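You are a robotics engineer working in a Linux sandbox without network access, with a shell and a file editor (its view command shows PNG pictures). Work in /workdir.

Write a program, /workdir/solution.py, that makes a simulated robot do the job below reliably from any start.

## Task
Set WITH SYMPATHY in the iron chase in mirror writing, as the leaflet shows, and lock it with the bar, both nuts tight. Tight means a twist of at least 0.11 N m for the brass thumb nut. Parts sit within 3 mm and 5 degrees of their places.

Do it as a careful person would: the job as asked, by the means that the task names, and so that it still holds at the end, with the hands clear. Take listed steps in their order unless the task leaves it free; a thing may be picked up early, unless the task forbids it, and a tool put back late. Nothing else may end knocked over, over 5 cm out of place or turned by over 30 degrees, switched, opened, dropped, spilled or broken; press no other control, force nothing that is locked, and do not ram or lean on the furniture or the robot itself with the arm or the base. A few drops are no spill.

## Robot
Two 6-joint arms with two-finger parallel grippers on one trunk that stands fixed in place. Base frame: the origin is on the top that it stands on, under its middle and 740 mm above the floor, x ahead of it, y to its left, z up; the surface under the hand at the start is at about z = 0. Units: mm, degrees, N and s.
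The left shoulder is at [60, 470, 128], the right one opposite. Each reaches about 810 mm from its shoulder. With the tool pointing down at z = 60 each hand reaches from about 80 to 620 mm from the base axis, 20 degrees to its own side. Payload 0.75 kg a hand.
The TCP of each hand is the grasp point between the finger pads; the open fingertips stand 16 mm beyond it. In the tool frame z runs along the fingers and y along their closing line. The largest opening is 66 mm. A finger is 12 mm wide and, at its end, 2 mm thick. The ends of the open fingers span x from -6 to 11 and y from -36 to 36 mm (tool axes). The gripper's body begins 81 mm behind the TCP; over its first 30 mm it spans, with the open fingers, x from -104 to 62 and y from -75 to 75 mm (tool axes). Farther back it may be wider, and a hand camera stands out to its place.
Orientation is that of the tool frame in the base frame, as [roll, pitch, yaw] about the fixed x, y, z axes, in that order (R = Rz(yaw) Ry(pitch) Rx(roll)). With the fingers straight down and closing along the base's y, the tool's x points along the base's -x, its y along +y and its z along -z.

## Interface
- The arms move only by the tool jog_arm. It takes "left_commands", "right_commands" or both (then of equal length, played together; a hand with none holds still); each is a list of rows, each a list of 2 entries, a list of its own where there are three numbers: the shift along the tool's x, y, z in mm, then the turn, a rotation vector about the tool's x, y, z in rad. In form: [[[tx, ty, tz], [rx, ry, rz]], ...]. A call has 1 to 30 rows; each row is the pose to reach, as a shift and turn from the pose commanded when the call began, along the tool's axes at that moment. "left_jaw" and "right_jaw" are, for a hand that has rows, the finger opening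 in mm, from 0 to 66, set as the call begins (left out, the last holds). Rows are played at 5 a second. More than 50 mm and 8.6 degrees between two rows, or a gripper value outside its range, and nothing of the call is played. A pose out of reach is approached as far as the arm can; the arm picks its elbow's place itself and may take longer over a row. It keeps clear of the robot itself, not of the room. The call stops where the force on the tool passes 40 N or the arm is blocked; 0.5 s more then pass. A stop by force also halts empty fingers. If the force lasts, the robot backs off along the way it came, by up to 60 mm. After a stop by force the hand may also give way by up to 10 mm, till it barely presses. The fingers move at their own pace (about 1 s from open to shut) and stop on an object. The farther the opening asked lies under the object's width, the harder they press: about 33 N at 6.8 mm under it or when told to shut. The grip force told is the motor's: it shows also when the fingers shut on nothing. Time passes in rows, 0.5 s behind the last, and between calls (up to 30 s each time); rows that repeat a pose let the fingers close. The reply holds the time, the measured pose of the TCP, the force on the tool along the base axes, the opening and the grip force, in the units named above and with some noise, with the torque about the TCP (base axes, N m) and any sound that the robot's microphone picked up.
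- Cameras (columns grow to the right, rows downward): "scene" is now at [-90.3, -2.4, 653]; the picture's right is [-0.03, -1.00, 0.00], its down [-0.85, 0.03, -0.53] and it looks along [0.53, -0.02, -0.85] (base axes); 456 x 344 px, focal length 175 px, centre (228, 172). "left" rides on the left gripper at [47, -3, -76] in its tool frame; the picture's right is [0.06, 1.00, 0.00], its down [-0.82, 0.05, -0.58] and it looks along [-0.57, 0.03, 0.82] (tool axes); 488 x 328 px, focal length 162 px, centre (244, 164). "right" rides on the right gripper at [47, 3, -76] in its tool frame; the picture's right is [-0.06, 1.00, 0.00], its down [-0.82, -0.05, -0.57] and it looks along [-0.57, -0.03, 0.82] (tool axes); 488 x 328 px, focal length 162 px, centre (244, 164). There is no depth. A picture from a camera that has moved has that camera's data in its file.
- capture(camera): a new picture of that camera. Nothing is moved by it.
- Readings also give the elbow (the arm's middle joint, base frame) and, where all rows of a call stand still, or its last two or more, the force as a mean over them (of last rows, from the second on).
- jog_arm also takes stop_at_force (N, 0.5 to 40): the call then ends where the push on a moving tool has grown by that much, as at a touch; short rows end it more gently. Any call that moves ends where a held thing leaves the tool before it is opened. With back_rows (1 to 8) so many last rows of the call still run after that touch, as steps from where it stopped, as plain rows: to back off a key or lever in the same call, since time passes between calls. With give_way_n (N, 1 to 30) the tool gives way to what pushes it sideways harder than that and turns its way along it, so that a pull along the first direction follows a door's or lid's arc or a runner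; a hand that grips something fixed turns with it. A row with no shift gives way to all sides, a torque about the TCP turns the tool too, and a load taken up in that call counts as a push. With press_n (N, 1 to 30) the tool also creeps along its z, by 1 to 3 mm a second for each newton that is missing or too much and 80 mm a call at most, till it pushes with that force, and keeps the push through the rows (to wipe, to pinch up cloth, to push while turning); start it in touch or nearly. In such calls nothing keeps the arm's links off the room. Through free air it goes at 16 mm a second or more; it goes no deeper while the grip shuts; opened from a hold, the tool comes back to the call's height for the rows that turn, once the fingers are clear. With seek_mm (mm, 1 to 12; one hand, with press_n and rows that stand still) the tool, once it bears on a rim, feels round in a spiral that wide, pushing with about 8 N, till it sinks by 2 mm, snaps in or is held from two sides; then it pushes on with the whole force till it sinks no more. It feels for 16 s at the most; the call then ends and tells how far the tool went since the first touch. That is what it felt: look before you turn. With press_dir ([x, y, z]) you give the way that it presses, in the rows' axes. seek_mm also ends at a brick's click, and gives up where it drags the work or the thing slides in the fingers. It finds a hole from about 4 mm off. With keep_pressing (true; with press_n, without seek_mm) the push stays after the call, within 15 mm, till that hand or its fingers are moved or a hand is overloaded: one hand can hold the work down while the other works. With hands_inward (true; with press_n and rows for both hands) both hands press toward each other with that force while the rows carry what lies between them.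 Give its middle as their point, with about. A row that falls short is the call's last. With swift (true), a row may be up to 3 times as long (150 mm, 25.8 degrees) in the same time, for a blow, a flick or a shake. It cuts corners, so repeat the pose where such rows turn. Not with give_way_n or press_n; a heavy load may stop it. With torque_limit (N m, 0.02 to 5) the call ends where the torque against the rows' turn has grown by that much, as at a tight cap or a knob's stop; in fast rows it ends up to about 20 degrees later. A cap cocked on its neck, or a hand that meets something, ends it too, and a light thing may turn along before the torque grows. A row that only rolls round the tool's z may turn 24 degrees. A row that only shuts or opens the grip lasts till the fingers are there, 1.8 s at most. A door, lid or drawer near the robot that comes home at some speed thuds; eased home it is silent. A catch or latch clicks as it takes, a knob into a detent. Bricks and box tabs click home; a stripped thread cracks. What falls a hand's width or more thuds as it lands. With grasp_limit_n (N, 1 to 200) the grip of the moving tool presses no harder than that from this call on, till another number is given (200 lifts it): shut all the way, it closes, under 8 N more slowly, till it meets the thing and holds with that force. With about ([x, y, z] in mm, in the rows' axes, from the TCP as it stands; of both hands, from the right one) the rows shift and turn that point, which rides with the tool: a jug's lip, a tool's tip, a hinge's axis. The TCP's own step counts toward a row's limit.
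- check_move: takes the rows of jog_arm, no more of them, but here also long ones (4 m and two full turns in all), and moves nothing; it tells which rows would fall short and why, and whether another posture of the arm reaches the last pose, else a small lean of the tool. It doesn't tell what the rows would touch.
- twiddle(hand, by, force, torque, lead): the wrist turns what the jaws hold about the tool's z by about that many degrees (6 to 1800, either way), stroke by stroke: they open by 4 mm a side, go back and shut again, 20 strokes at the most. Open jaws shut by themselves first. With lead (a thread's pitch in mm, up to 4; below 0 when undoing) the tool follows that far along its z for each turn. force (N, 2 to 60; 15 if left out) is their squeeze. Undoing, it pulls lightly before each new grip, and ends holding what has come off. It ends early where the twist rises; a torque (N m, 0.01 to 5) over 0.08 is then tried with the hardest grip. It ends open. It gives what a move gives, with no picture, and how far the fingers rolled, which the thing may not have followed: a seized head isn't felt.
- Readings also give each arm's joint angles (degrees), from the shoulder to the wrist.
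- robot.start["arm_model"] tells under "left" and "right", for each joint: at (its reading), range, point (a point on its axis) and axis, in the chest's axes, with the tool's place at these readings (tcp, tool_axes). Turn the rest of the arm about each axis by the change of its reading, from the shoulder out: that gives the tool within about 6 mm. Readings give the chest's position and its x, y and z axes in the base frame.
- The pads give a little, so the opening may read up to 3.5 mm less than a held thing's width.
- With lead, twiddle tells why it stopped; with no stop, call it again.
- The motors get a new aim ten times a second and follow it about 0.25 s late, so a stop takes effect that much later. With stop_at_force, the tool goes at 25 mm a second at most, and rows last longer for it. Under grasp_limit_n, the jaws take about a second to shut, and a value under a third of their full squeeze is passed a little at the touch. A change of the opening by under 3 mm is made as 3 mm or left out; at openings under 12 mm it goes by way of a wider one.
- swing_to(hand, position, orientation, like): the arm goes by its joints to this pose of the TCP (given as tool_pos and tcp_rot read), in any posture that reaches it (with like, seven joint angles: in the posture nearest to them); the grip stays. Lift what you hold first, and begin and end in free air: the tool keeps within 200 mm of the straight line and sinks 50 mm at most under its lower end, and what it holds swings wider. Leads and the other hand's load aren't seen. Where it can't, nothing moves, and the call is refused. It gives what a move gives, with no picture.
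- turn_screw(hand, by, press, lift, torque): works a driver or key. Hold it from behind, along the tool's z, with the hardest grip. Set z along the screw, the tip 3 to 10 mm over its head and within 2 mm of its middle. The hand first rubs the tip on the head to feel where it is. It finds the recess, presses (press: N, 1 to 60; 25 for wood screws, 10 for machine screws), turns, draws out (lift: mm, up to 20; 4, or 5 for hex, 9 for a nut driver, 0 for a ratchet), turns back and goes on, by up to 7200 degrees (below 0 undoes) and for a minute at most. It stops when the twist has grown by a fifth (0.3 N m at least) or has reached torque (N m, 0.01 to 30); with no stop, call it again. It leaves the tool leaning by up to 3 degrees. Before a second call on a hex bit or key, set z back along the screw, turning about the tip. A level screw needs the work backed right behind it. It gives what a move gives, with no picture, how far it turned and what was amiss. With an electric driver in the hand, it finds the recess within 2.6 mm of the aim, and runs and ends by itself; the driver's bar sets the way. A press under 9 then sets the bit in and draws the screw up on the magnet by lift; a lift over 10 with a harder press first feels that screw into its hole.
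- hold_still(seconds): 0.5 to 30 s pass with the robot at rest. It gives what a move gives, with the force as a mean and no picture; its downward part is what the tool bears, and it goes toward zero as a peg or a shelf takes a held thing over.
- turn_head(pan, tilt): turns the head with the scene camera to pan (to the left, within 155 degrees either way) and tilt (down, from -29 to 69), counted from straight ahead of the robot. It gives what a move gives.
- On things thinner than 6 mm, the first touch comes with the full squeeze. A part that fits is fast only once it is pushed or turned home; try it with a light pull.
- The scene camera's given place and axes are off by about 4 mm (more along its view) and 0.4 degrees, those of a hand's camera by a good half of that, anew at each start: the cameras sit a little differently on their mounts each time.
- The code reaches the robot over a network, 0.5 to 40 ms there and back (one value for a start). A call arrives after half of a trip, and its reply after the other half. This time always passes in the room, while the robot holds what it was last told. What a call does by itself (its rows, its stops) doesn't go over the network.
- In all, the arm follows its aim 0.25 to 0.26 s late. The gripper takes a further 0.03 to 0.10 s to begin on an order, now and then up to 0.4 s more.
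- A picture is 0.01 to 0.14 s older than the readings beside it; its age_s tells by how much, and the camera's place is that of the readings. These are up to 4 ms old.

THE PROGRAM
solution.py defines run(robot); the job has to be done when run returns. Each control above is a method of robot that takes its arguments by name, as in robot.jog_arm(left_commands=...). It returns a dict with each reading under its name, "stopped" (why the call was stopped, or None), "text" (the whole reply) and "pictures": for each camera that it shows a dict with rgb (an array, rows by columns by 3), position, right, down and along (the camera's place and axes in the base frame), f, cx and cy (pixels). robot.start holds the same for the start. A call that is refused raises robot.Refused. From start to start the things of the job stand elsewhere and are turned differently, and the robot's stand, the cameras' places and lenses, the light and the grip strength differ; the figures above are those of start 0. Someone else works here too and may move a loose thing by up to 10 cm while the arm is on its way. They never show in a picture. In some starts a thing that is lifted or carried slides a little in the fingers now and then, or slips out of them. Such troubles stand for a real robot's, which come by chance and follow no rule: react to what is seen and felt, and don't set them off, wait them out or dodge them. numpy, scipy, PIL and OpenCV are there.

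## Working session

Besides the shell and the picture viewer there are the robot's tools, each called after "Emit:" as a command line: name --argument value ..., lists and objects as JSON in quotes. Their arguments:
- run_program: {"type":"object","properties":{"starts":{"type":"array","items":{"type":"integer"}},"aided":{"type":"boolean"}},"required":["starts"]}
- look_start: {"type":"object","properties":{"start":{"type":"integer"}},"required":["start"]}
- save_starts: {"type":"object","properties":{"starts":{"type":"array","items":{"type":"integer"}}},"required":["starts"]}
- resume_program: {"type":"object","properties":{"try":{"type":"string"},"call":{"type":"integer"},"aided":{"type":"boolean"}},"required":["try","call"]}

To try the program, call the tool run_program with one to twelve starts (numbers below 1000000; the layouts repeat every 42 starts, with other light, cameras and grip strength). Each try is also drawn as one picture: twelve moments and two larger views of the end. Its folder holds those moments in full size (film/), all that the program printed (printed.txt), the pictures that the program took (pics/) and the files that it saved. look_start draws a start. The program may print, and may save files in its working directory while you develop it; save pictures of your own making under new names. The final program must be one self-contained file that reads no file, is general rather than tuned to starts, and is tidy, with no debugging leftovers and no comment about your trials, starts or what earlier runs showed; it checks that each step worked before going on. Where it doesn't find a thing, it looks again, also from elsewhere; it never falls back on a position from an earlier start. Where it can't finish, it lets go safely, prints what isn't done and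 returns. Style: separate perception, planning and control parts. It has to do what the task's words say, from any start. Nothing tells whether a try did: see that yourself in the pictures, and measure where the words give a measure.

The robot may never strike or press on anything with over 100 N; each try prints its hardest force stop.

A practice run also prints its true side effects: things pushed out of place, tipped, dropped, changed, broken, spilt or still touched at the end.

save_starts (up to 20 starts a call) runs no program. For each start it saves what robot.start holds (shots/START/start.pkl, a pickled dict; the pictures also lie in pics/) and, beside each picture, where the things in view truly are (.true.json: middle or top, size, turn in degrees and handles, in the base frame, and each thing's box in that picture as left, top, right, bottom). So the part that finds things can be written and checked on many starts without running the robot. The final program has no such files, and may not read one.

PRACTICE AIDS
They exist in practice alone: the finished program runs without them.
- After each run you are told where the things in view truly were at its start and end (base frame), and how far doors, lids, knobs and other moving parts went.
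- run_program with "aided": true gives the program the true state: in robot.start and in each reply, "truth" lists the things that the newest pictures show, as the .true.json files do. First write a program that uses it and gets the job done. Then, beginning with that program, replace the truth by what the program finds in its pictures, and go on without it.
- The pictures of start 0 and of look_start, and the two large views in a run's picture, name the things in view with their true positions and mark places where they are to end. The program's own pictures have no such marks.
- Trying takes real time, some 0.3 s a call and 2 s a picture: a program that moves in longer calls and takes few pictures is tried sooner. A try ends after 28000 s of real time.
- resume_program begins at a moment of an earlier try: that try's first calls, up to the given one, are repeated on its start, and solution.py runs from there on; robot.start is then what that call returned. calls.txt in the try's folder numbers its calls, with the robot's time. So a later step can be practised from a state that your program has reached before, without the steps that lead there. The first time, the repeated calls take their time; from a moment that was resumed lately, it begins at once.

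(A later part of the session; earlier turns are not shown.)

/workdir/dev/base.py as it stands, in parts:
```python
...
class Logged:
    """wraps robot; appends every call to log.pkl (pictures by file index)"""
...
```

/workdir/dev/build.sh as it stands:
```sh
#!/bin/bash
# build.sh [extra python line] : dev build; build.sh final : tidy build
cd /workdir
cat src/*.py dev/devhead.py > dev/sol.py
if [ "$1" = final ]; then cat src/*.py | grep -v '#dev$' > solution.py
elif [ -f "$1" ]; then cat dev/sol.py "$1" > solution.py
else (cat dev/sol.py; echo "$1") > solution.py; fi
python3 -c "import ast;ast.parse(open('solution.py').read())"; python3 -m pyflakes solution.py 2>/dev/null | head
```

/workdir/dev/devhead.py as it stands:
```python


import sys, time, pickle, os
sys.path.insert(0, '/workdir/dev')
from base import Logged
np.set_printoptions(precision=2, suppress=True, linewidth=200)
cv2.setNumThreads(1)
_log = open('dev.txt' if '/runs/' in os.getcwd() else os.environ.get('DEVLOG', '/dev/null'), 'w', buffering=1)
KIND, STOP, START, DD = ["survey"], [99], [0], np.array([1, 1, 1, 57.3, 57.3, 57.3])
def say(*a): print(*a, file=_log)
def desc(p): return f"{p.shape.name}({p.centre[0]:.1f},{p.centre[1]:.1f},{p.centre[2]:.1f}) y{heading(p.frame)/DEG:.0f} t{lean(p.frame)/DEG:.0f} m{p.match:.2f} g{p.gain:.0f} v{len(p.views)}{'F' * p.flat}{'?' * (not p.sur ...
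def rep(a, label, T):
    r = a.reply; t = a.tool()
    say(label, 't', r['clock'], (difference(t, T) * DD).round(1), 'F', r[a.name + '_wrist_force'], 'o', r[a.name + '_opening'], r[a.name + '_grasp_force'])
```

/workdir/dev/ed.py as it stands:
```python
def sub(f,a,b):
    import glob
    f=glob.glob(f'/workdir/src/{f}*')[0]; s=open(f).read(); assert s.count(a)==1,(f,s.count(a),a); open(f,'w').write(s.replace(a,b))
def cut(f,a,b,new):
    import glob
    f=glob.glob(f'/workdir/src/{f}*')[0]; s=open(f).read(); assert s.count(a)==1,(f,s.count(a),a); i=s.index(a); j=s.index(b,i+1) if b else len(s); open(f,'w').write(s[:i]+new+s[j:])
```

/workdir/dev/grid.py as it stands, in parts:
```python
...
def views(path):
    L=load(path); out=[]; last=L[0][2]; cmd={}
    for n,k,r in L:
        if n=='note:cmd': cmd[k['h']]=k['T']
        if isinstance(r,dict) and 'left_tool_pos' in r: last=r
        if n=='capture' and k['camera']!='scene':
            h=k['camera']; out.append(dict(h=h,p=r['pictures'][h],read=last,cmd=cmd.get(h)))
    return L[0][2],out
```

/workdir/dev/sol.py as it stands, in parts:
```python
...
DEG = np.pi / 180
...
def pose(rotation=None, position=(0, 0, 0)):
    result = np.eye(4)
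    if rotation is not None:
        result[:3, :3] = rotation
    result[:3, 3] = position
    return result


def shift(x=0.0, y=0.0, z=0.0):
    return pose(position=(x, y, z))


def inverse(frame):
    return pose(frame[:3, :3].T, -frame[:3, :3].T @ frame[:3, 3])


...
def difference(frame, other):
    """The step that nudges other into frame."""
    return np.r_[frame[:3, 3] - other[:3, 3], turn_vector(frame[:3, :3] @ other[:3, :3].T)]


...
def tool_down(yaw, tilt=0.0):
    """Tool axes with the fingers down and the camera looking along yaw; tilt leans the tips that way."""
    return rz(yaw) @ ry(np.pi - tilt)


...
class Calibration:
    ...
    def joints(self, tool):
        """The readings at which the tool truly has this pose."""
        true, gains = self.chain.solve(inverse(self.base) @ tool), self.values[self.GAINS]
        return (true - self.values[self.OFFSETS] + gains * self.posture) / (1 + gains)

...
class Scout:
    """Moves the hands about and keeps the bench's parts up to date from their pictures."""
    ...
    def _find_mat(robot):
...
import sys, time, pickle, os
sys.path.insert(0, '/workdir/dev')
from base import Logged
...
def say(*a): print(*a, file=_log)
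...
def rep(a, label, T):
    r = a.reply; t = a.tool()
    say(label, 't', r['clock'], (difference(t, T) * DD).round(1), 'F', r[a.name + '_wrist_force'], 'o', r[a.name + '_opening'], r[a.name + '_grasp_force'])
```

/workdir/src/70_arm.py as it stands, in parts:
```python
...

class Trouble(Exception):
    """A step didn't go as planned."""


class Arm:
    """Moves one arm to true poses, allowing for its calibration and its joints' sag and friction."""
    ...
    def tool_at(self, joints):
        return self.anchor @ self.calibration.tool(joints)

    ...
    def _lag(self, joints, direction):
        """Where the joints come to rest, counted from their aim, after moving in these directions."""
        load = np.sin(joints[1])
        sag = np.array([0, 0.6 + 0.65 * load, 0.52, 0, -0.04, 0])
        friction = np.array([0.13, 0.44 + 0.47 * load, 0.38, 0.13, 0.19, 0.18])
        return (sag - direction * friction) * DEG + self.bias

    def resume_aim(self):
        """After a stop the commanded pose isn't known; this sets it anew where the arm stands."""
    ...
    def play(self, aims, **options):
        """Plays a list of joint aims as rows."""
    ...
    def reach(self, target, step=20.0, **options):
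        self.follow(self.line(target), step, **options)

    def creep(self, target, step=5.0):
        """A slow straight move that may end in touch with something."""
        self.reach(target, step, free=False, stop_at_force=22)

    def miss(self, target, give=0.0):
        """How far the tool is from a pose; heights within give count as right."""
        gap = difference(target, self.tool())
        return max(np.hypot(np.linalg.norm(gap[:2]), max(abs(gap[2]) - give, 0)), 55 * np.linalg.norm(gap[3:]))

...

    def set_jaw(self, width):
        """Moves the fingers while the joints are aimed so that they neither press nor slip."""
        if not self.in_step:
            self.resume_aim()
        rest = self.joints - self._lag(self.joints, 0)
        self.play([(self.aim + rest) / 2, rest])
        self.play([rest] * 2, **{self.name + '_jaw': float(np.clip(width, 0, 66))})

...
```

```bash
cd /workdir; cat src/30_camera.py; dev/build.sh; ls runs | tail -8; du -sh runs; df -h /workdir | tail -1
```

```text
# ======================================================================================================
# Perception: cameras and the mat
# ======================================================================================================

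def reported_pose(picture):
    left, _, right = np.linalg.svd(np.array([picture['right'], picture['down'], picture['along']]).T)
    return pose(left @ right, picture['position'])


class View:
    """A picture with its camera's pose and lens (focal length and centre)."""

    def __init__(self, rgb, frame, lens):
        self.rgb, self.frame, self.lens = rgb, frame, np.array(lens, float)
        smooth = cv2.GaussianBlur(rgb.astype(np.float32), (0, 0), 1.0) + 4
        red, green, blue = np.moveaxis(smooth, -1, 0)
        self.green = (green > 1.25 * red) & (green > 1.02 * blue) & (green > 25)
        self.pale = (smooth.min(-1) > 0.72 * smooth.max(-1)) & (green > 85)

    def rays(self, pixels):
        flat = (pixels - self.lens[1:]) / self.lens[0]
        return np.concatenate([flat, np.ones(flat.shape[:-1] + (1,))], -1)

    def on_level(self, pixels, height):
        rays = self.rays(pixels) @ self.frame[:3, :3].T
        reach = (height - self.frame[2, 3]) / np.minimum(rays[..., 2], -1e-3)
        return self.frame[:3, 3] + rays * reach[..., None]

    def project(self, points):
        local = (points - self.frame[:3, 3]) @ self.frame[:3, :3]
        return self.lens[1:] + self.lens[0] * local[..., :2] / np.maximum(local[..., 2:], 0.1)

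    def colour_cast(self):
        """The gains of red, green and blue that give the mat its true colour; None without enough mat."""
        mat = self.rgb[::3, ::3][self.green[::3, ::3]] + 2.0
        return np.exp([-0.42, 0, -0.21]) / np.median(mat / mat[:, 1:2], axis=0) if len(mat) > 800 else None

    def classify(self, balance, mount, opening):
        """Labels each pixel by its colour, and as hidden where the fingers are."""
        self.balance = balance
        smooth = (cv2.GaussianBlur(self.rgb.astype(np.float32), (0, 0), 0.8) + 2) * np.float32(balance)
        red, yellow = np.log(smooth[..., 0] / smooth[..., 1]), np.log(smooth[..., 1] / smooth[..., 2])
        warm = red + 0.12 * np.maximum(yellow, 0) > 0.1
        labels = np.where(red < -0.2, MAT, PLAIN).astype(np.uint8)
        corners = self.frame[:3, :3].T @ (np.c_[rectangle(*MAT_HALF - 3), [MAT_TOP] * 4] - self.frame[:3, 3]).T
        rays = self.rays(lattice(np.arange(0.0, labels.shape[1], 4), np.arange(0.0, labels.shape[0], 4)) + 2)
        over_mat = (rays @ np.cross(corners.T, np.roll(corners.T, -1, axis=0)).T > 0).all(1)
        over_mat = cv2.resize(np.uint8(over_mat).reshape(-1, labels.shape[0] // 4).T, labels.shape[::-1])
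        labels[(labels == PLAIN) & (over_mat > 0)] = STEEL
        labels[warm] = WOOD
        labels[ndimage.binary_fill_holes(warm) & ~warm & (red > -0.1) & (cv2.blur(np.float32(warm), (21, 21)) > 0.4)] = WOOD
        labels[(red > -0.15) & (yellow > np.interp(smooth[..., 1], (160, 215, 240), (0.68, 0.55, 0.17)))] = BRASS
        for side in (-1, 1):
            outline = np.int32(self.project(apply(self.frame @ inverse(mount), (FINGER + (0, opening / 2, 0)) * (1, side, 1))))
            cv2.fillPoly(labels, [outline], HIDDEN)
            cv2.polylines(labels, [outline], True, HIDDEN, 5)
        labels[:2] = labels[-2:] = labels[:, :2] = labels[:, -2:] = HIDDEN
        self.labels, self.yellow = labels, np.int8(np.clip(100 * yellow, -120, 120))
        del self.green, self.pale

    def labels_at(self, points, image=None):
        columns, rows = np.clip(self.project(points), 0, np.array(self.labels.shape[::-1]) - 1).astype(int).T
        return (self.labels if image is None else image)[rows, columns]


def mat_misfit(view, mats, stride):
    """For each mat pose (x, y, yaw): how many pixels are green beside that mat or pale upon it."""
    rows, columns = np.mgrid[0:view.green.shape[0]:stride, 0:view.green.shape[1]:stride].reshape(2, -1)
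    points = view.on_level(np.c_[columns, rows] + 0.5, MAT_TOP)
    near = np.linalg.norm(points - view.frame[:3, 3], axis=1) < 2.8 * view.frame[2, 3]
    green, pale = points[near & view.green[rows, columns]], points[near & view.pale[rows, columns]]

    def beyond(some, mat):
        return (np.abs((some[:, :2] - mat[:2]) @ rz(mat[2])[:2, :2]) - MAT_HALF).max(1, initial=-1e3)

    return np.array([(beyond(green, mat) > 1).sum() + (beyond(pale, mat) < -1).sum() for mat in mats])


def find_mat(picture):
    """The mat's frame in the robot's base frame, from a scene picture; None if it isn't in view."""
    view = View(picture['rgb'], reported_pose(picture), (picture['f'], picture['cx'], picture['cy']))
    solid = cv2.morphologyEx(view.green.astype(np.uint8), cv2.MORPH_OPEN, np.ones((3, 3), np.uint8))
    labels, count = ndimage.label(ndimage.binary_dilation(solid, iterations=4))
    if count == 0:
        return None
    rows, columns = np.nonzero(solid * (labels == np.bincount(labels[solid > 0]).argmax()))
    if len(rows) < 2500:
        return None
    points = view.on_level(np.c_[columns, rows] + 0.5, MAT_TOP)[:, :2]
    corners = cv2.boxPoints(cv2.minAreaRect(points.astype(np.float32)))
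    across = min(corners[1] - corners[0], corners[2] - corners[1], key=np.linalg.norm)
    mat = np.r_[corners.mean(0), np.arctan(across[1] / across[0])]
    for step in (32, 16, 8, 4, 2, 2, 1):
        choices = mat + lattice(*[(0, -1, 1)] * 3) * [step / 2, step, step / 800]
        mat = choices[mat_misfit(view, choices, 1).argmin()]
    return pose(rz(mat[2]), (mat[0], mat[1], 0))


class GridFit:
    """Finds a hand camera's pose from the lines printed on the mat."""

    def __init__(self, view):
        self.view = view
        grey = view.rgb.astype(np.float32) @ np.float32([0.3, 0.5, 0.2])
        grey = np.log(cv2.GaussianBlur(grey, (0, 0), 1.1) + 4)
        gx, gy = cv2.Sobel(grey, -1, 1, 0) / 8, cv2.Sobel(grey, -1, 0, 1) / 8
        xx, yy, xy = (cv2.Sobel(grey, -1, *order) / 4 for order in ((2, 0), (0, 2), (1, 1)))
        ridge = np.maximum(np.hypot((xx - yy) / 2, xy) - (xx + yy) / 2, 0)
        angle = np.arctan2(cv2.GaussianBlur(-xy * ridge, (0, 0), 2),
                           cv2.GaussianBlur((yy - xx) / 2 * ridge, (0, 0), 2)) / 2
        nx, ny = np.cos(angle), np.sin(angle)
        crest = -(xx * nx * nx + 2 * xy * nx * ny + yy * ny * ny)
        offset = (gx * nx + gy * ny) / np.maximum(crest, 1e-6)
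        inner = cv2.erode(view.green.astype(np.uint8), np.ones((9, 9), np.uint8))
        crest = (crest * inner * (np.abs(offset) < 0.6))[2:-2, 2:-2]
        rows, columns = np.nonzero(crest > 0.004)
        order = np.argsort(-crest[rows, columns])[:2000]
        self.weight = np.minimum(crest[rows, columns][order] / 0.03, 1)
        at = (rows[order] + 2, columns[order] + 2)
        self.pixels = np.c_[at[1] + offset[at] * nx[at], at[0] + offset[at] * ny[at]] + 0.5
        self.tangents = np.c_[ny[at], -nx[at]]

    def _marks(self):
        """Each mark's ray, the axis that its line crosses, its place on that axis and its weight."""
        view = self.view
        points = view.on_level(self.pixels, MAT_TOP)
        along = np.abs(unit(view.on_level(self.pixels + self.tangents, MAT_TOP) - points))
        axis = (along[:, 0] > along[:, 1]).astype(int)
        near = np.linalg.norm(points - view.frame[:3, 3], axis=1) < 3.2 * (view.frame[2, 3] - MAT_TOP)
        weight = self.weight * near * (along.max(1) > 0.93)
        return view.rays(self.pixels), axis, points[np.arange(len(axis)), axis], weight

    def search(self, angle, depth):
        """Turns and lifts the camera, within these bounds, till the marks fall on a regular grid."""
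        frame = self.view.frame
        rays, axis, _, weight = self._marks()
        rays = unit(rays) @ frame[:3, :3].T
        used = np.nonzero((weight > 0) & (rays[:, 2] < -0.45))[0][:600]
        rays, axis, weight = rays[used].astype(np.float32), axis[used], weight[used].astype(np.float32)
        height = frame[2, 3] - MAT_TOP
        count = int(np.ceil(angle / (np.clip(200 / height, 0.8, 1.4) * DEG)))
        turns = lattice(*[np.linspace(-angle, angle, 2 * count + 1)] * 3)
        turns = Rotation.from_rotvec(turns[np.linalg.norm(turns, axis=1) <= 1.2 * angle]).as_matrix()
        turned = rays @ turns.astype(np.float32).transpose(0, 2, 1)
        slope = np.where(axis == 0, turned[..., 0], turned[..., 1]) / -turned[..., 2]
        families = np.c_[weight * (axis == 0), weight * (axis == 1)]
        lifts = np.linspace(-depth, depth, 2 * int(np.ceil(depth / 4)) + 1)
        scores = []
        for lift in lifts:
            phase = slope * np.float32((height + lift) * 2 * np.pi / GRID_PITCH)
            scores.append(np.hypot(np.cos(phase) @ families, np.sin(phase) @ families).sum(1))
        i, j = np.unravel_index(np.argmax(scores), (len(lifts), len(turns)))
        self.view.frame = pose(turns[j] @ frame[:3, :3], frame[:3, 3] + lifts[i] * UP)

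    def choose_cell(self, expected, spread):
        """Slides the camera onto the grid; the mat's outline and the expected place say which cell."""
        _, axis, place, weight = self._marks()
        wave = -weight * np.exp(2j * np.pi * place / GRID_PITCH)
        slide = np.array([-np.angle(wave[axis == k].sum()) for k in (0, 1)]) * GRID_PITCH / (2 * np.pi)
        slides = slide + lattice(*[(-GRID_PITCH, 0, GRID_PITCH)] * 2)
        cost = mat_misfit(self.view, np.c_[-slides, np.zeros(len(slides))], 4) / 4
        cost = cost + (((self.view.frame[:2, 3] + slides - expected[:2, 3]) / spread) ** 2).sum(1) / 2
        self.view.frame = shift(*slides[cost.argmin()]) @ self.view.frame

    def refine(self, expected, covariance):
        """Fits the pose. Returns the number of marks that fit and their information on pose and lens."""
        view, prior = self.view, np.linalg.inv(covariance)
        for width in (2.5, 1.5, 1.0, 0.7, 0.5, 0.5):
            rays, axis, place, weight = self._marks()
            rotation, origin, each = view.frame[:3, :3], view.frame[:3, 3], np.arange(len(axis))
            normal = np.zeros_like(rays)
            normal[each, axis] = origin[2] - MAT_TOP
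            normal[:, 2] = (np.floor(place / GRID_PITCH) + 0.5) * GRID_PITCH - origin[axis]
            local, outer = normal @ rotation, rays @ rotation.T
            scale = view.lens[0] / np.hypot(local[:, 0], local[:, 1])
            error = scale * (local * rays).sum(1)
            slopes = np.zeros((len(axis), 9))
            slopes[each, axis] = -outer[:, 2]
            slopes[:, 2] = outer[each, axis]
            slopes[:, 3:6] = np.cross(outer, normal)
            slopes[:, 6:] = -np.c_[(local[:, :2] * rays[:, :2]).sum(1), local[:, :2]] / view.lens[0]
            slopes *= scale[:, None]
            trust = weight / (1 + (error / width) ** 2) ** 2 / 0.6 ** 2
            information = slopes.T @ (slopes * trust[:, None])
            pull = prior @ difference(expected, view.frame) - slopes[:, :6].T @ (trust * error)
            view.frame = nudged(view.frame, np.linalg.solve(information[:6, :6] + prior, pull))
        fitting = (weight > 0) & (np.abs(error) < 0.7)
        share = weight[fitting].sum() / max(weight.sum(), 1e-9)
        count = min((fitting & (axis == 0)).sum(), (fitting & (axis == 1)).sum()) if share > 0.5 else 0
        lens_pull = -slopes[:, 6:].T @ (trust * error)
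        return count, information, lens_pull


class Calibration:
    """Learns from hand pictures where an arm's tool and camera truly are for given joint readings."""

    OFFSETS, GAINS, BASE, MOUNT, LENS = slice(0, 6), slice(6, 12), slice(12, 18), slice(18, 24), slice(24, 27)
    SPREAD = np.r_[np.array([1.2, 0.8, 0.8, 3, 2, 2.5]) * DEG, [0.003] * 6, [8, 8, 2], np.array([0.25, 0.25, 0.4]) * DEG,
                   [2.5] * 3, [0.25 * DEG] * 3, [1.2, 0.7, 0.7]]
    SCATTER = np.diag(np.r_[[0.4] * 3, [0.12 * DEG] * 3] ** 2)

    def __init__(self, chain, base, mount, lens, posture):
        self.chain, self.posture = chain, posture
        self.given_base, self.given_mount, self.given_lens = base @ shift(*chain.shoulder), mount, np.array(lens)
        self.values = np.zeros(len(self.SPREAD))
        self.covariance = np.diag(self.SPREAD ** 2)
        self.sightings, self.finger_sightings, self.casts = [], [], []
        self._unpack()

    def _unpack(self):
        self.shoulder = nudged(self.given_base, self.values[self.BASE])
        self.base = self.shoulder @ shift(*-self.chain.shoulder)
        self.mount = nudged(self.given_mount, self.values[self.MOUNT])
        self.lens = self.given_lens + self.values[self.LENS]

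    def _true_joints(self, joints):
        return joints + self.values[self.OFFSETS] + self.values[self.GAINS] * (joints - self.posture)

    def tool(self, joints):
        return self.base @ self.chain.forward(self._true_joints(joints))

    def joints(self, tool):
        """The readings at which the tool truly has this pose."""
        true, gains = self.chain.solve(inverse(self.base) @ tool), self.values[self.GAINS]
        return (true - self.values[self.OFFSETS] + gains * self.posture) / (1 + gains)

    def _camera(self, joints):
        """The camera's pose, and how it and the lens change with each of the values."""
        tool, axes, pivots = self.chain.links(self._true_joints(joints))
        tool, axes, pivots = self.base @ tool, axes @ self.base[:3, :3].T, apply(self.base, pivots)
        camera = tool @ self.mount
        slopes = np.zeros((9, len(self.values)))
        slopes[:6, self.OFFSETS] = np.c_[np.cross(axes, camera[:3, 3] - pivots), axes].T
        slopes[:6, self.GAINS] = slopes[:6, self.OFFSETS] * (joints - self.posture)
        slopes[:6, self.BASE] = np.eye(6)
        slopes[:3, 15:18] = np.cross(np.eye(3), camera[:3, 3] - self.shoulder[:3, 3]).T
        slopes[:6, self.MOUNT] = np.kron(np.eye(2), tool[:3, :3])
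        slopes[6:, self.LENS] = np.eye(3)
        return camera, slopes

    def _solve(self):
        information = np.diag(self.SPREAD ** -2)
        pull = -information @ self.values
        for joints, frame, lens, weight in self.sightings:
            camera, slopes = self._camera(joints)
            error = np.r_[difference(frame, camera), lens - self.lens]
            weighted = slopes.T @ weight / (1 + error @ weight @ error / 40)
            information, pull = information + weighted @ slopes, pull + weighted @ error
        for fingers, weight in self.finger_sightings:
            seen = self.mount @ fingers
            slopes = np.zeros((6, len(self.values)))
            slopes[:, self.MOUNT] = np.eye(6)
            slopes[:3, 21:24] = np.cross(np.eye(3), seen[:3, 3] - self.mount[:3, 3]).T
            information = information + slopes.T @ weight @ slopes
            pull = pull + slopes.T @ weight @ difference(np.eye(4), seen)
        self.covariance = np.linalg.inv(information)
        self.values = self.values + self.covariance @ pull
        self._unpack()

    def _find_fingers(self, view, opening):
        """Learns how the camera sits on the hand from the outline of the empty fingers."""
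        inside = View(view.rgb, self.mount, self.lens)
        inside.labels, inside.balance = np.full(view.rgb.shape[:2], PLAIN), np.ones(3)
        reaches = (2.5, 1.5) if self.finger_sightings else (14, 10, 6, 4, 2.5, 1.5)
        fingers = fit_edges(Part(fingers_shape(opening), np.eye(4)), [inside], [], reaches, [4] * 3 + [0.4 * DEG] * 3)
        if fingers.match > 0.6:
            scatter = 0.3 * np.linalg.pinv(fingers.information) + np.diag([0.3] * 3 + [0.8 * DEG] * 3) ** 2
            self.finger_sightings.append((inverse(self.mount) @ fingers.frame, np.linalg.inv(scatter)))
            self._solve()

    def _place(self, view, covariance, learn):
        spread, expected = np.sqrt(np.diag(covariance)), view.frame
        grid = GridFit(view)
        if len(grid.pixels) < 100:
            return False
        if spread[3:].max() > 0.3 * DEG:
            grid.search(min(3.5 * spread[3:].max(), 8 * DEG), min(3.5 * spread[2], 24))
        grid.choose_cell(expected, spread[:2] + 1)
        count, information, lens_pull = grid.refine(expected, 4 * covariance)
        error = difference(view.frame, expected)
        if count < 40 or error @ np.linalg.solve(covariance, error) > 70:
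            view.frame = expected
            return False
        if learn and count >= 100 and len(self.sightings) < 45:
            measured = np.linalg.inv(information + np.diag([1e-3] * 6 + [0.02] * 3))
            step = measured[:, 6:] @ lens_pull
            measured[:6, :6] += self.SCATTER
            self.sightings.append((view.joints, nudged(view.frame, step), view.lens + step[6:], np.linalg.inv(measured)))
            for _ in range(6 if len(self.sightings) < 6 else 1):
                self._solve()
        return True

    def locate(self, picture, opening, learn=True):
        """Makes a labelled view of a hand picture, placed by the mat's grid where enough of that is seen."""
        view = View(picture['rgb'], None, self.lens)
        view.calibration, view.picture, view.opening = self, picture, opening
        if learn and opening > 45 and len(self.finger_sightings) < 12:
            self._find_fingers(view, opening)
        view.joints = self.chain.solve(reported_pose(picture) @ inverse(self.given_mount))
        view.frame, slopes = self._camera(view.joints)
        view.located = self._place(view, (slopes @ self.covariance @ slopes.T)[:6, :6] + 2 * self.SCATTER, learn)
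        self.casts += [cast for cast in [view.colour_cast()] if cast is not None]
        view.classify(np.median(self.casts or [np.ones(3)], axis=0), self.mount, opening)
        return view
025_start37
025_start7
026_start133
026_start25
026_start49
026_start5
026_start7
026_start91
2.0G	runs
/dev/vda        252G  3.9G   78G   5% /
```

```bash
cd /workdir; for s in 7 49 133 5 25 91; do echo "== $s"; grep -E "^move|  over|  peck|holes|^HOME|^TROUBLE" runs/026_start$s/dev.txt | cut -c1-120 | awk '/^move 17|^move 18/{p=1} p' | grep -v over | paste -sd' ' | sed 's/move/\nmove/g; s/ *peck t [0-9.]*/\n   /g; s/F \[[^]]*\] o [0-9.]* [0-9.]*//g' | cut -c1-150; done
```

```text
== 7

move 17 nut(19.1,170.1,21.5) y-4 t0 m0.92 g105 v6F left cost 0.1 open 40 tilt 0 direct
    [-0.1  0.1 -3.5 -0.1  0.1  0.1]      holes [ -0.09 -54.72  -3.92] HOME 17 nut [-0. -0.  0. -0.  0. -0.] t 350.1 cpu 27 
move 18 nut(76.9,-125.9,21.5) y-1 t0 m0.89 g127 v7F left cost 3.2 open 40 tilt 0 direct TROUBLE the fingers did not get round a part 
move 18 nut(76.8,-125.8,21.5) y-1 t0 m0.89 g127 v8F left cost 4.0 open 40 tilt 0 direct TROUBLE the fingers did not get round a part 
move 18 nut(76.7,-125.7,21.5) y-2 t0 m0.89 g127 v8F left cost 4.8 open 40 tilt 0 direct TROUBLE the fingers did not get round a part 
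move 18 nut(76.8,-125.7,21.5) y-2 t0 m0.89 g127 v8F left cost 7.1 open 40 tilt 0 direct
    [ 0.  -0.  -3.4 -0.   0.1 -0.2]      holes [ 0.12 54.83 -3.97] HOME 18 nut [-0.  0.  0. -0.  0.  0.] t 558.1 cpu 29
== 49

move 17 nut(19.0,169.9,21.5) y1 t0 m0.91 g95 v6F left cost 0.1 open 40 tilt 0 direct
    [ 0.5  0.3 -4.2 -0.   0.1  0.2]      holes [  0.17 -54.81  -4.14] HOME 17 nut [0. 0. 0. 0. 0. 0.] t 307.0 cpu 25 
move 18 nut(76.8,-125.7,21.5) y-2 t0 m0.80 g108 v7F left cost 3.1 open 40 tilt 0 direct
    [ 0.8 -0.4 -2.5  0.  -0.2 -0.1]      holes [ 0.88 54.37 -2.08] HOME 18 nut [ 0. -0.  0. -0.  0.  0.] t 444.7 cpu 27
== 133

move 17 nut(18.9,169.9,21.5) y-2 t0 m0.92 g134 v7F left cost 0.1 open 40 tilt 0 direct
    [ 0.2 -0.5 -4.3 -0.2 -0.  -0. ]      holes [ -0.18 -54.95  -4.24] HOME 17 nut [ 0. -0.  0. -0. -0. -0.] t 271.4 cpu 22 
move 18 nut(76.8,-126.0,21.5) y4 t0 m0.89 g141 v7F left cost 3.1 open 40 tilt 0 direct TROUBLE the fingers did not get round a part 
move 18 nut(76.7,-125.7,21.5) y3 t0 m0.89 g141 v8F left cost 3.7 open 40 tilt 0 direct
    [-0.2 -0.4 -3.3 -0.2 -0.2 -0.2]      holes [-0.44 55.15 -3.01] HOME 18 nut [ 0.  0.  0.  0. -0.  0.] t 424.2 cpu 24
== 5

move 17 nut(81.8,125.0,21.5) y2 t0 m0.87 g110 v7F left cost 0.3 open 40 tilt 0 direct
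    [ 0.3  0.7 -3.4  0.  -0.1 -0. ]      holes [  0.4  -54.77  -4.06] HOME 17 nut [ 0.  0.  0.  0. -0. -0.] t 254.6 cpu 15 
move 18 nut(95.9,-118.0,21.5) y2 t0 m0.89 g141 v7F right cost 4.3 open 40 tilt 20 [69.   0.  21.5] 
move 18 nut(69.8,-2.1,21.5) y-0 t0 m0.87 g25 v1F left cost 1.4 open 40 tilt 10 [92.  75.  21.5] 
move 18 nut(91.1,74.7,21.5) y30 t0 m0.90 g27 v1F left cost 0.2 open 40 tilt 0 direct
    [ 0.7 -1.4 -0.2 -0.4 -0.2 -0. ]      holes [ 1.04 52.96 -0.81]
    [ 0.3  0.4 -4.2 -0.  -0.  -0.1]      holes [ 0.39 55.29 -4.01] HOME 18 nut [ 0. -0.  0. -0.  0.  0.] t 474.9 cpu 20
== 25

move 17 nut(-35.6,163.8,21.5) y-2 t0 m0.83 g86 v7F left cost 0.1 open 40 tilt 0 direct
    [ 0.3 -1.3 -1.  -0.1 -0.1  0. ]      holes [ -0.45 -53.34  -1.32]
    [-0.   0.1 -1.4 -0.2 -0.1  0.1]      holes [  0.04 -54.78  -1.22]
    [ 0.4 -0.5 -1.3 -0.1 -0.2  0.1]      holes [ -0.38 -54.07  -1.16]
    [-0.  -0.9 -1.4  0.  -0.1  0.2]      holes [  0.72 -52.98  -1.04]
    [-0.3  0.5 -1.8 -0.1 -0.1  0.1]      holes [ -0.31 -55.02  -1.79] HOME 17 nut [ 0.  0.  0. -0.  0.  0.] t 288.8 cpu 16 
move 18 nut(127.7,-131.9,21.5) y-6 t0 m0.91 g137 v7F right cost 1.4 open 40 tilt 10 [ -23.  -175.    21.5] 
move 18 nut(-22.6,-174.7,21.5) y153 t0 m0.89 g21 v1F right cost 0.2 open 40 tilt 0 direct
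    [-0.4  0.1 -1.3  0.2 -0.2  0.1]      holes [-0.41 55.87 -1.26]
    [-0.4  0.  -1.5  0.2 -0.1  0. ]      holes [-0.72 56.15 -1.47]
    [ 0.2 -1.1 -1.7 -0.1 -0.2 -0.1]      holes [-1.27 57.4  -1.56]
    [ 0.7  0.8 -1.5  0.3 -0.3  0. ]      holes [-1.61 55.55 -1.14]
    [ 1.2  0.3 -1.7  0.1 -0.1 -0.3]      holes [-2.75 55.85 -1.66]
    [ 0.7  0.2 -2.   0.2 -0.2 -0.1]      holes [-1.21 55.29 -1.69]
    [ 0.1  0.  -1.8  0.3 -0.2 -0. ]      holes [-1.07 57.25 -1.72] TROUBLE the grip on the nut failed
== 91

move 17 nut(19.2,169.9,21.5) y-0 t0 m0.83 g114 v7F left cost 0.1 open 40 tilt 0 direct
    [-0.1  0.3 -4.5 -0.  -0.1 -0. ]      holes [  0.39 -54.51  -4.67] HOME 17 nut [-0.  0.  0. -0.  0. -0.] t 287.9 cpu 23 
move 18 nut(77.1,-126.1,21.5) y-1 t0 m0.88 g117 v7F left cost 3.0 open 40 tilt 0 direct TROUBLE the left arm was stopped: stopped in row 9 (left hand)
move 18 H(-169.6,76.9,14.9) y86 t90 m0.73 g137 v7F? left cost 6.2 open 37 tilt 40 [-46.   225.    24.37] 
move 18 H(-168.1,-127.7,10.9) y-30 t90 m0.76 g204 v8F? right cost 0.9 open 44 tilt 10 [ -69.   -200.     21.95] 
move 18 H(-47.2,227.6,22.0) y111 t90 m0.71 g185 v7F? left cost 0.5 open 44 tilt 0 [-23.   200.    21.95] 
move 18 H(-67.9,-199.3,21.9) y-12 t90 m0.74 g225 v7F? right cost 0.2 open 44 tilt 0 [ -46.   -225.     21.95] 
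move 18 H(-45.4,-225.3,22.0) y-82 t90 m0.68 g26 v1F? right cost 4.5 open 44 tilt 40 [ -69.   -200.     24.23]
```

```bash
cd /workdir; grep -A14 -E "^move 18" runs/026_start7/dev.txt | cut -c1-140 | head -64
```

```text
move 18 nut(76.9,-125.9,21.5) y-1 t0 m0.89 g127 v7F left cost 3.2 open 40 tilt 0 direct
    pick 0.4188252958316723 nut(76.8,-125.8,21.5) y-1 t0 m0.84 g22 v0?
      settle t 355.0 [-2.1 -0.2 -6.6  0.5  0.3 -0.1] F [-1.9, 1.2, -2.1] o 39.7 0.0
      settle t 356.7 [ 0.8  0.2  0.6 -0.3 -0.1 -0.2] F [0.4, -1.3, -0.3] o 39.7 0.1
    at t 358.8 [ 0.3 -1.8  2.4 -0.  -0.4  0.1] F [0.2, -1.3, 1.8] o 39.7 0.1
      settle t 360.5 [-1.4  0.9 -4.9  0.3  0.3  0. ] F [2.9, -5.0, 0.2] o 39.7 0.2
      settle t 362.2 [-0.4  0.2 -1.8 -0.  -0.1 -0. ] F [3.2, -3.9, -0.2] o 39.7 0.0
      settle t 364.0 [-0.2  0.4  3.2  0.  -0.  -0. ] F [-4.3, 4.8, -1.1] o 39.7 0.1
      settle t 365.7 [-1.6  1.5 -1.9  0.3  0.3  0. ] F [2.1, -3.4, 0.0] o 39.7 0.0
      settle t 367.4 [ 0.3 -1.   3.8 -0.3 -0.2 -0. ] F [1.3, -3.7, 1.0] o 39.7 0.2
trouble the fingers did not get round a part
TROUBLE the fingers did not get round a part
move 18 nut(76.8,-125.8,21.5) y-1 t0 m0.89 g127 v8F left cost 4.0 open 40 tilt 0 direct
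    pick 0.3956331507258079 nut(76.7,-125.7,21.5) y-2 t0 m0.85 g24 v0?
    at t 378.2 [-0.9  1.5 -2.7  0.3  0.3 -0. ] F [1.2, -2.2, 1.2] o 39.7 0.1
      settle t 379.9 [-0.   1.1  0.8  0.1 -0.  -0. ] F [-1.4, 1.7, 0.0] o 39.7 0.0
      settle t 381.6 [ 0.9 -0.2  3.8 -0.2 -0.2 -0.1] F [3.4, -3.9, 1.4] o 39.7 0.0
      settle t 383.3 [-0.7  1.5  0.5  0.2  0.2 -0. ] F [2.1, -2.3, 0.5] o 39.7 0.1
      settle t 385.1 [ 0.8 -0.7  6.8 -0.3 -0.2 -0. ] F [-5.5, 5.1, -0.3] o 39.7 0.1
      settle t 386.8 [-0.5  1.3 -5.5  0.6  0.4 -0. ] F [6.1, -6.5, -0.5] o 39.7 0.0
trouble the fingers did not get round a part
TROUBLE the fingers did not get round a part
move 18 nut(76.7,-125.7,21.5) y-2 t0 m0.89 g127 v8F left cost 4.8 open 40 tilt 0 direct
    pick 0.2620609107374137 nut(76.8,-125.7,21.5) y-2 t0 m0.82 g22 v0?
      settle t 396.7 [ 0.1  0.3  0.4  0.1 -0.1  0. ] F [-2.2, 3.4, -0.5] o 39.7 0.0
    at t 398.7 [-0.6  1.1 -5.3  0.4  0.3 -0. ] F [1.8, -2.3, 0.8] o 39.7 0.0
trouble the fingers did not get round a part
TROUBLE the fingers did not get round a part
move 18 nut(76.8,-125.7,21.5) y-2 t0 m0.89 g127 v8F left cost 7.1 open 40 tilt 0 direct
    pick 0.19948528414638958 nut(76.8,-125.8,21.5) y-2 t0 m0.85 g24 v0?
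      settle t 408.5 [ 0.4  0.2 -2.1 -0.1 -0.  -0. ] F [3.6, -4.5, 1.1] o 39.7 0.0
    at t 410.4 [-0.2 -1.  -0.2 -0.  -0.1 -0.2] F [-0.2, 0.6, 2.5] o 39.7 0.1
      settle t 412.1 [-0.1 -0.7  1.5 -0.   0.1  0.1] F [-4.8, 5.3, -1.3] o 39.7 0.2
      settle t 413.9 [-0.4  0.3  2.6  0.3  0.1  0.1] F [-4.7, 5.4, -0.9] o 39.7 0.1
      settle t 415.6 [-1.3  0.8 -5.9  0.2  0.4 -0. ] F [3.1, -3.9, -0.9] o 39.7 0.0
      settle t 417.3 [ 0.5 -0.7  2.9 -0.1 -0.1 -0. ] F [-3.5, 4.6, -0.8] o 39.7 0.0
      settle t 419.0 [ 0.4 -0.7  2.  -0.1 -0.1 -0.1] F [3.7, -4.7, 0.5] o 39.7 0.0
    shut t 421.5 [ 0.3 -0.6  2.  -0.1 -0.1 -0.1] F [0.1, -1.2, -0.9] o 25.0 22.2
    held m0.79 n48 0 [-0.6  -0.04  0.13 -0.03  2.13 -0.  ] 25.0
    chase True 0 54 53 53 m0.89 [-43.1    0.94] -0.42
    held m0.75 n47 0 [-0.14 -0.04  0.26 -0.01 -0.46  0.01] 25.0
    chase True 0 50 50 50 m0.85 [-43.17   0.91] -0.41
      settle t 429.5 [-0.4  0.3  0.9  0.1 -0.1 -0.1] F [0.6, 1.0, -0.6] o 25.0 21.7
```

```bash
cd /workdir; cat > tmp/e1.py <<'EOF'
import sys; sys.path.insert(0,'/workdir/dev')
from ed import *
cut('70','    def miss(self, target','    def set_jaw', '''    def miss(self, target, give=0.0, joints=None):
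        """How far the tool is from a pose; heights within give count as right."""
        gap = difference(target, self.tool_at(self.joints if joints is None else joints))
        return max(np.hypot(np.linalg.norm(gap[:2]), max(abs(gap[2]) - give, 0)), np.linalg.norm(gap[3:] * LEVERS))

    def _correction(self, target, tolerance, give):
        """A posture near enough to a pose, if it can be by moving the wrist alone, whose joints are the finest."""
        tool, weights = self.tool(), np.r_[1, 1, 1 / (1 + give / tolerance), LEVERS]
        slopes = np.array([difference(self.tool_at(self.joints + step), tool) * weights for step in np.eye(6) * 1e-4]) / 1e-4
        for coarse in ([], [0], [2], [1], [0, 2], [0, 1], [0, 1, 2]):
            goal, used = self.joints.copy(), coarse + [3, 4, 5]
            goal[used] += np.linalg.lstsq(slopes[used].T, difference(target, tool) * weights, rcond=None)[0]
            if self.miss(target, 0.8 * give, goal) < 0.7 * tolerance:
                break
        return goal

    def settle(self, target, tolerance, give=0.5, tries=6):
        """Closes in on a near pose: joints that are well off are made to slip, the others to creep."""
        for _ in range(tries):
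            if self.miss(target, give) < tolerance:
                break
            goal = self._correction(target, tolerance, give)
            push = np.clip((goal - self.joints) / (0.1 * DEG), -1, 1)
            kick, rest = goal - self._lag(goal, push), goal - self._lag(goal, 0)
            before = self.joints  #dev
            self.play([(self.aim + kick) / 2, kick, kick, (kick + rest) / 2, rest, rest])
            self.bias += 0.3 * (np.abs(push) == 1) * np.clip(self.joints - goal, -0.3 * DEG, 0.3 * DEG)
            rep(self, f'      settle {(goal - before) / DEG} {(self.joints - before) / DEG}', target)  #dev
        return self.miss(target, give)

''')
sub('70','class Trouble(Exception):','LEVERS = np.array([25.0, 25.0, 55.0])\n\n\nclass Trouble(Exception):')
EOF
cat dev/ed.py; python3 tmp/e1.py; cat > tmp/x_settle.py <<'EOF'

def run(robot):
    robot = Logged(robot)
    base = inverse(Scout._find_mat(robot))
    arms = [Arm(robot, n, base) for n in ('left', 'right')]
    rng = np.random.default_rng(int(robot.start['left_tool_pos'][0] * 10) + int(robot.start['pictures']['scene']['rgb'].sum()))
    arm = arms[0]; arm.resume_aim()
    sh = arm.calibration.shoulder[:3, 3]
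    for k in range(16):
        r = [350, 450, 540, 585][k % 4]; a = rng.uniform(-50, -20) * DEG
        goal = pose(tool_down(a + rng.uniform(-1.5, 1.5)), (sh[0] + r * np.cos(a), sh[1] + r * np.sin(a), 100))
        try:
            arm.reach(shift(z=50) @ goal, 50, rest=1)
            arm.reach(shift(z=22) @ goal)
            arm.creep(goal)
            rep(arm, f'at r={r} q={arm.joints / DEG}', goal)
            t = arm.reply['clock']
            m = arm.settle(goal, *((0.9, 0.7, 5) if k % 8 < 4 else (0.4, 1.5, 6)))
            say('RES', r, k % 8 // 4, round(m, 2), round((arm.reply['clock'] - t) / 1.7))
        except Trouble as e:
            say('T', e); arm.resume_aim()
EOF
dev/build.sh tmp/x_settle.py
```

```text
def sub(f,a,b):
    import glob
    f=glob.glob(f'/workdir/src/{f}*')[0]; s=open(f).read(); assert s.count(a)==1,(f,s.count(a),a); open(f,'w').write(s.replace(a,b))
def cut(f,a,b,new):
    import glob
    f=glob.glob(f'/workdir/src/{f}*')[0]; s=open(f).read(); assert s.count(a)==1,(f,s.count(a),a); i=s.index(a); j=s.index(b,i+1) if b else len(s); open(f,'w').write(s[:i]+new+s[j:])
```

Emit:
run_program --starts '[7,49]' --aided true

```text
start 7: the program ran to its end; ended at 100 s after 63 calls; force stops 0; side effects: forme leaflet is still touched; picture: runs/027_start7/film.png
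truly, at the start (base frame, mm): iron chase middle [297.0, 135.0, 26.0], turned -90.0 degrees; butterfly block middle [157.0, -108.0, 12.0], turned -42.0 degrees; letter w block middle [188.0, 438.0, 19.0], turned -130.0 degrees; letter i block middle [471.0, 132.0, 23.0], turned 26.0 degrees; letter t block middle [432.0, 299.0, 23.0], turned -29.0 degrees; letter h block middle [172.0, 7.0, 11.0], turned 25.0 degrees; butterfly block middle [303.0, 555.0, 12.0], turned -10.0 degrees; letter s block middle [273.0, 268.0, 23.0], turned 158.0 degrees; letter y block middle [441.0, -96.0, 23.0], turned -23.0 degrees; letter m block middle [206.0, 331.0, 23.0], turned 6.0 degrees; letter p block middle [210.0, -294.0, 10.0], turned 104.0 degrees; letter a block middle [202.0, 522.0, 23.0], turned 149.0 degrees; letter t block middle [427.0, -198.0, 23.0], turned -37.0 degrees; letter h block middle [170.0, 212.0, 15.0], turned 87.0 degrees; letter y block middle [274.0, -195.0, 23.0], turned -62.0 degrees; spacing strip middle [443.0, 384.0, 18.0], turned 175.0 degrees
truly, at the end (base frame, mm): iron chase middle [297.0, 135.0, 26.0], turned -90.0 degrees; butterfly block middle [157.0, -108.0, 12.0], turned -42.0 degrees; letter w block middle [188.0, 438.0, 19.0], turned -130.0 degrees; letter i block middle [471.0, 132.0, 23.0], turned 26.0 degrees; letter t block middle [432.0, 299.0, 23.0], turned -29.0 degrees; letter h block middle [172.0, 7.0, 11.0], turned 25.0 degrees; butterfly block middle [303.0, 555.0, 12.0], turned -10.0 degrees; letter s block middle [273.0, 268.0, 23.0], turned 158.0 degrees; letter y block middle [441.0, -96.0, 23.0], turned -23.0 degrees; letter m block middle [206.0, 331.0, 23.0], turned 6.0 degrees; letter p block middle [210.0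, -294.0, 10.0], turned 104.0 degrees; letter a block middle [202.0, 522.0, 23.0], turned 149.0 degrees; letter t block middle [427.0, -198.0, 23.0], turned -37.0 degrees; letter h block middle [170.0, 212.0, 15.0], turned 87.0 degrees; letter y block middle [274.0, -195.0, 23.0], turned -62.0 degrees; spacing strip middle [443.0, 384.0, 18.0], turned 175.0 degrees

start 49: the program ran to its end; ended at 105 s after 64 calls; force stops 0; side effects: none; picture: runs/027_start49/film.png
truly, at the start (base frame, mm): iron chase middle [298.0, 135.0, 26.0], turned -90.0 degrees; butterfly block middle [157.0, -108.0, 12.0], turned -42.0 degrees; letter w block middle [189.0, 438.0, 19.0], turned -130.0 degrees; letter i block middle [471.0, 132.0, 23.0], turned 26.0 degrees; letter t block middle [432.0, 299.0, 23.0], turned -29.0 degrees; letter h block middle [172.0, 7.0, 11.0], turned 25.0 degrees; butterfly block middle [303.0, 555.0, 12.0], turned -10.0 degrees; letter s block middle [273.0, 268.0, 23.0], turned 158.0 degrees; letter y block middle [441.0, -96.0, 23.0], turned -23.0 degrees; letter m block middle [206.0, 331.0, 23.0], turned 6.0 degrees; letter p block middle [210.0, -294.0, 10.0], turned 104.0 degrees; letter a block middle [202.0, 522.0, 23.0], turned 149.0 degrees; letter t block middle [427.0, -198.0, 23.0], turned -37.0 degrees; letter h block middle [170.0, 212.0, 15.0], turned 87.0 degrees; letter y block middle [274.0, -195.0, 23.0], turned -62.0 degrees; spacing strip middle [443.0, 384.0, 18.0], turned 175.0 degrees
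truly, at the end (base frame, mm): iron chase middle [298.0, 135.0, 26.0], turned -90.0 degrees; butterfly block middle [157.0, -108.0, 12.0], turned -42.0 degrees; letter w block middle [189.0, 438.0, 19.0], turned -130.0 degrees; letter i block middle [471.0, 132.0, 23.0], turned 26.0 degrees; letter t block middle [432.0, 299.0, 23.0], turned -29.0 degrees; letter h block middle [172.0, 7.0, 11.0], turned 25.0 degrees; butterfly block middle [303.0, 555.0, 12.0], turned -10.0 degrees; letter s block middle [273.0, 268.0, 23.0], turned 158.0 degrees; letter y block middle [441.0, -96.0, 23.0], turned -23.0 degrees; letter m block middle [206.0, 331.0, 23.0], turned 6.0 degrees; letter p block middle [210.0, -294.0, 10.0], turned 104.0 degrees; letter a block middle [202.0, 522.0, 23.0], turned 149.0 degrees; letter t block middle [427.0, -198.0, 23.0], turned -37.0 degrees; letter h block middle [170.0, 212.0, 15.0], turned 87.0 degrees; letter y block middle [274.0, -195.0, 23.0], turned -62.0 degrees; spacing strip middle [443.0, 384.0, 18.0], turned 175.0 degrees
```

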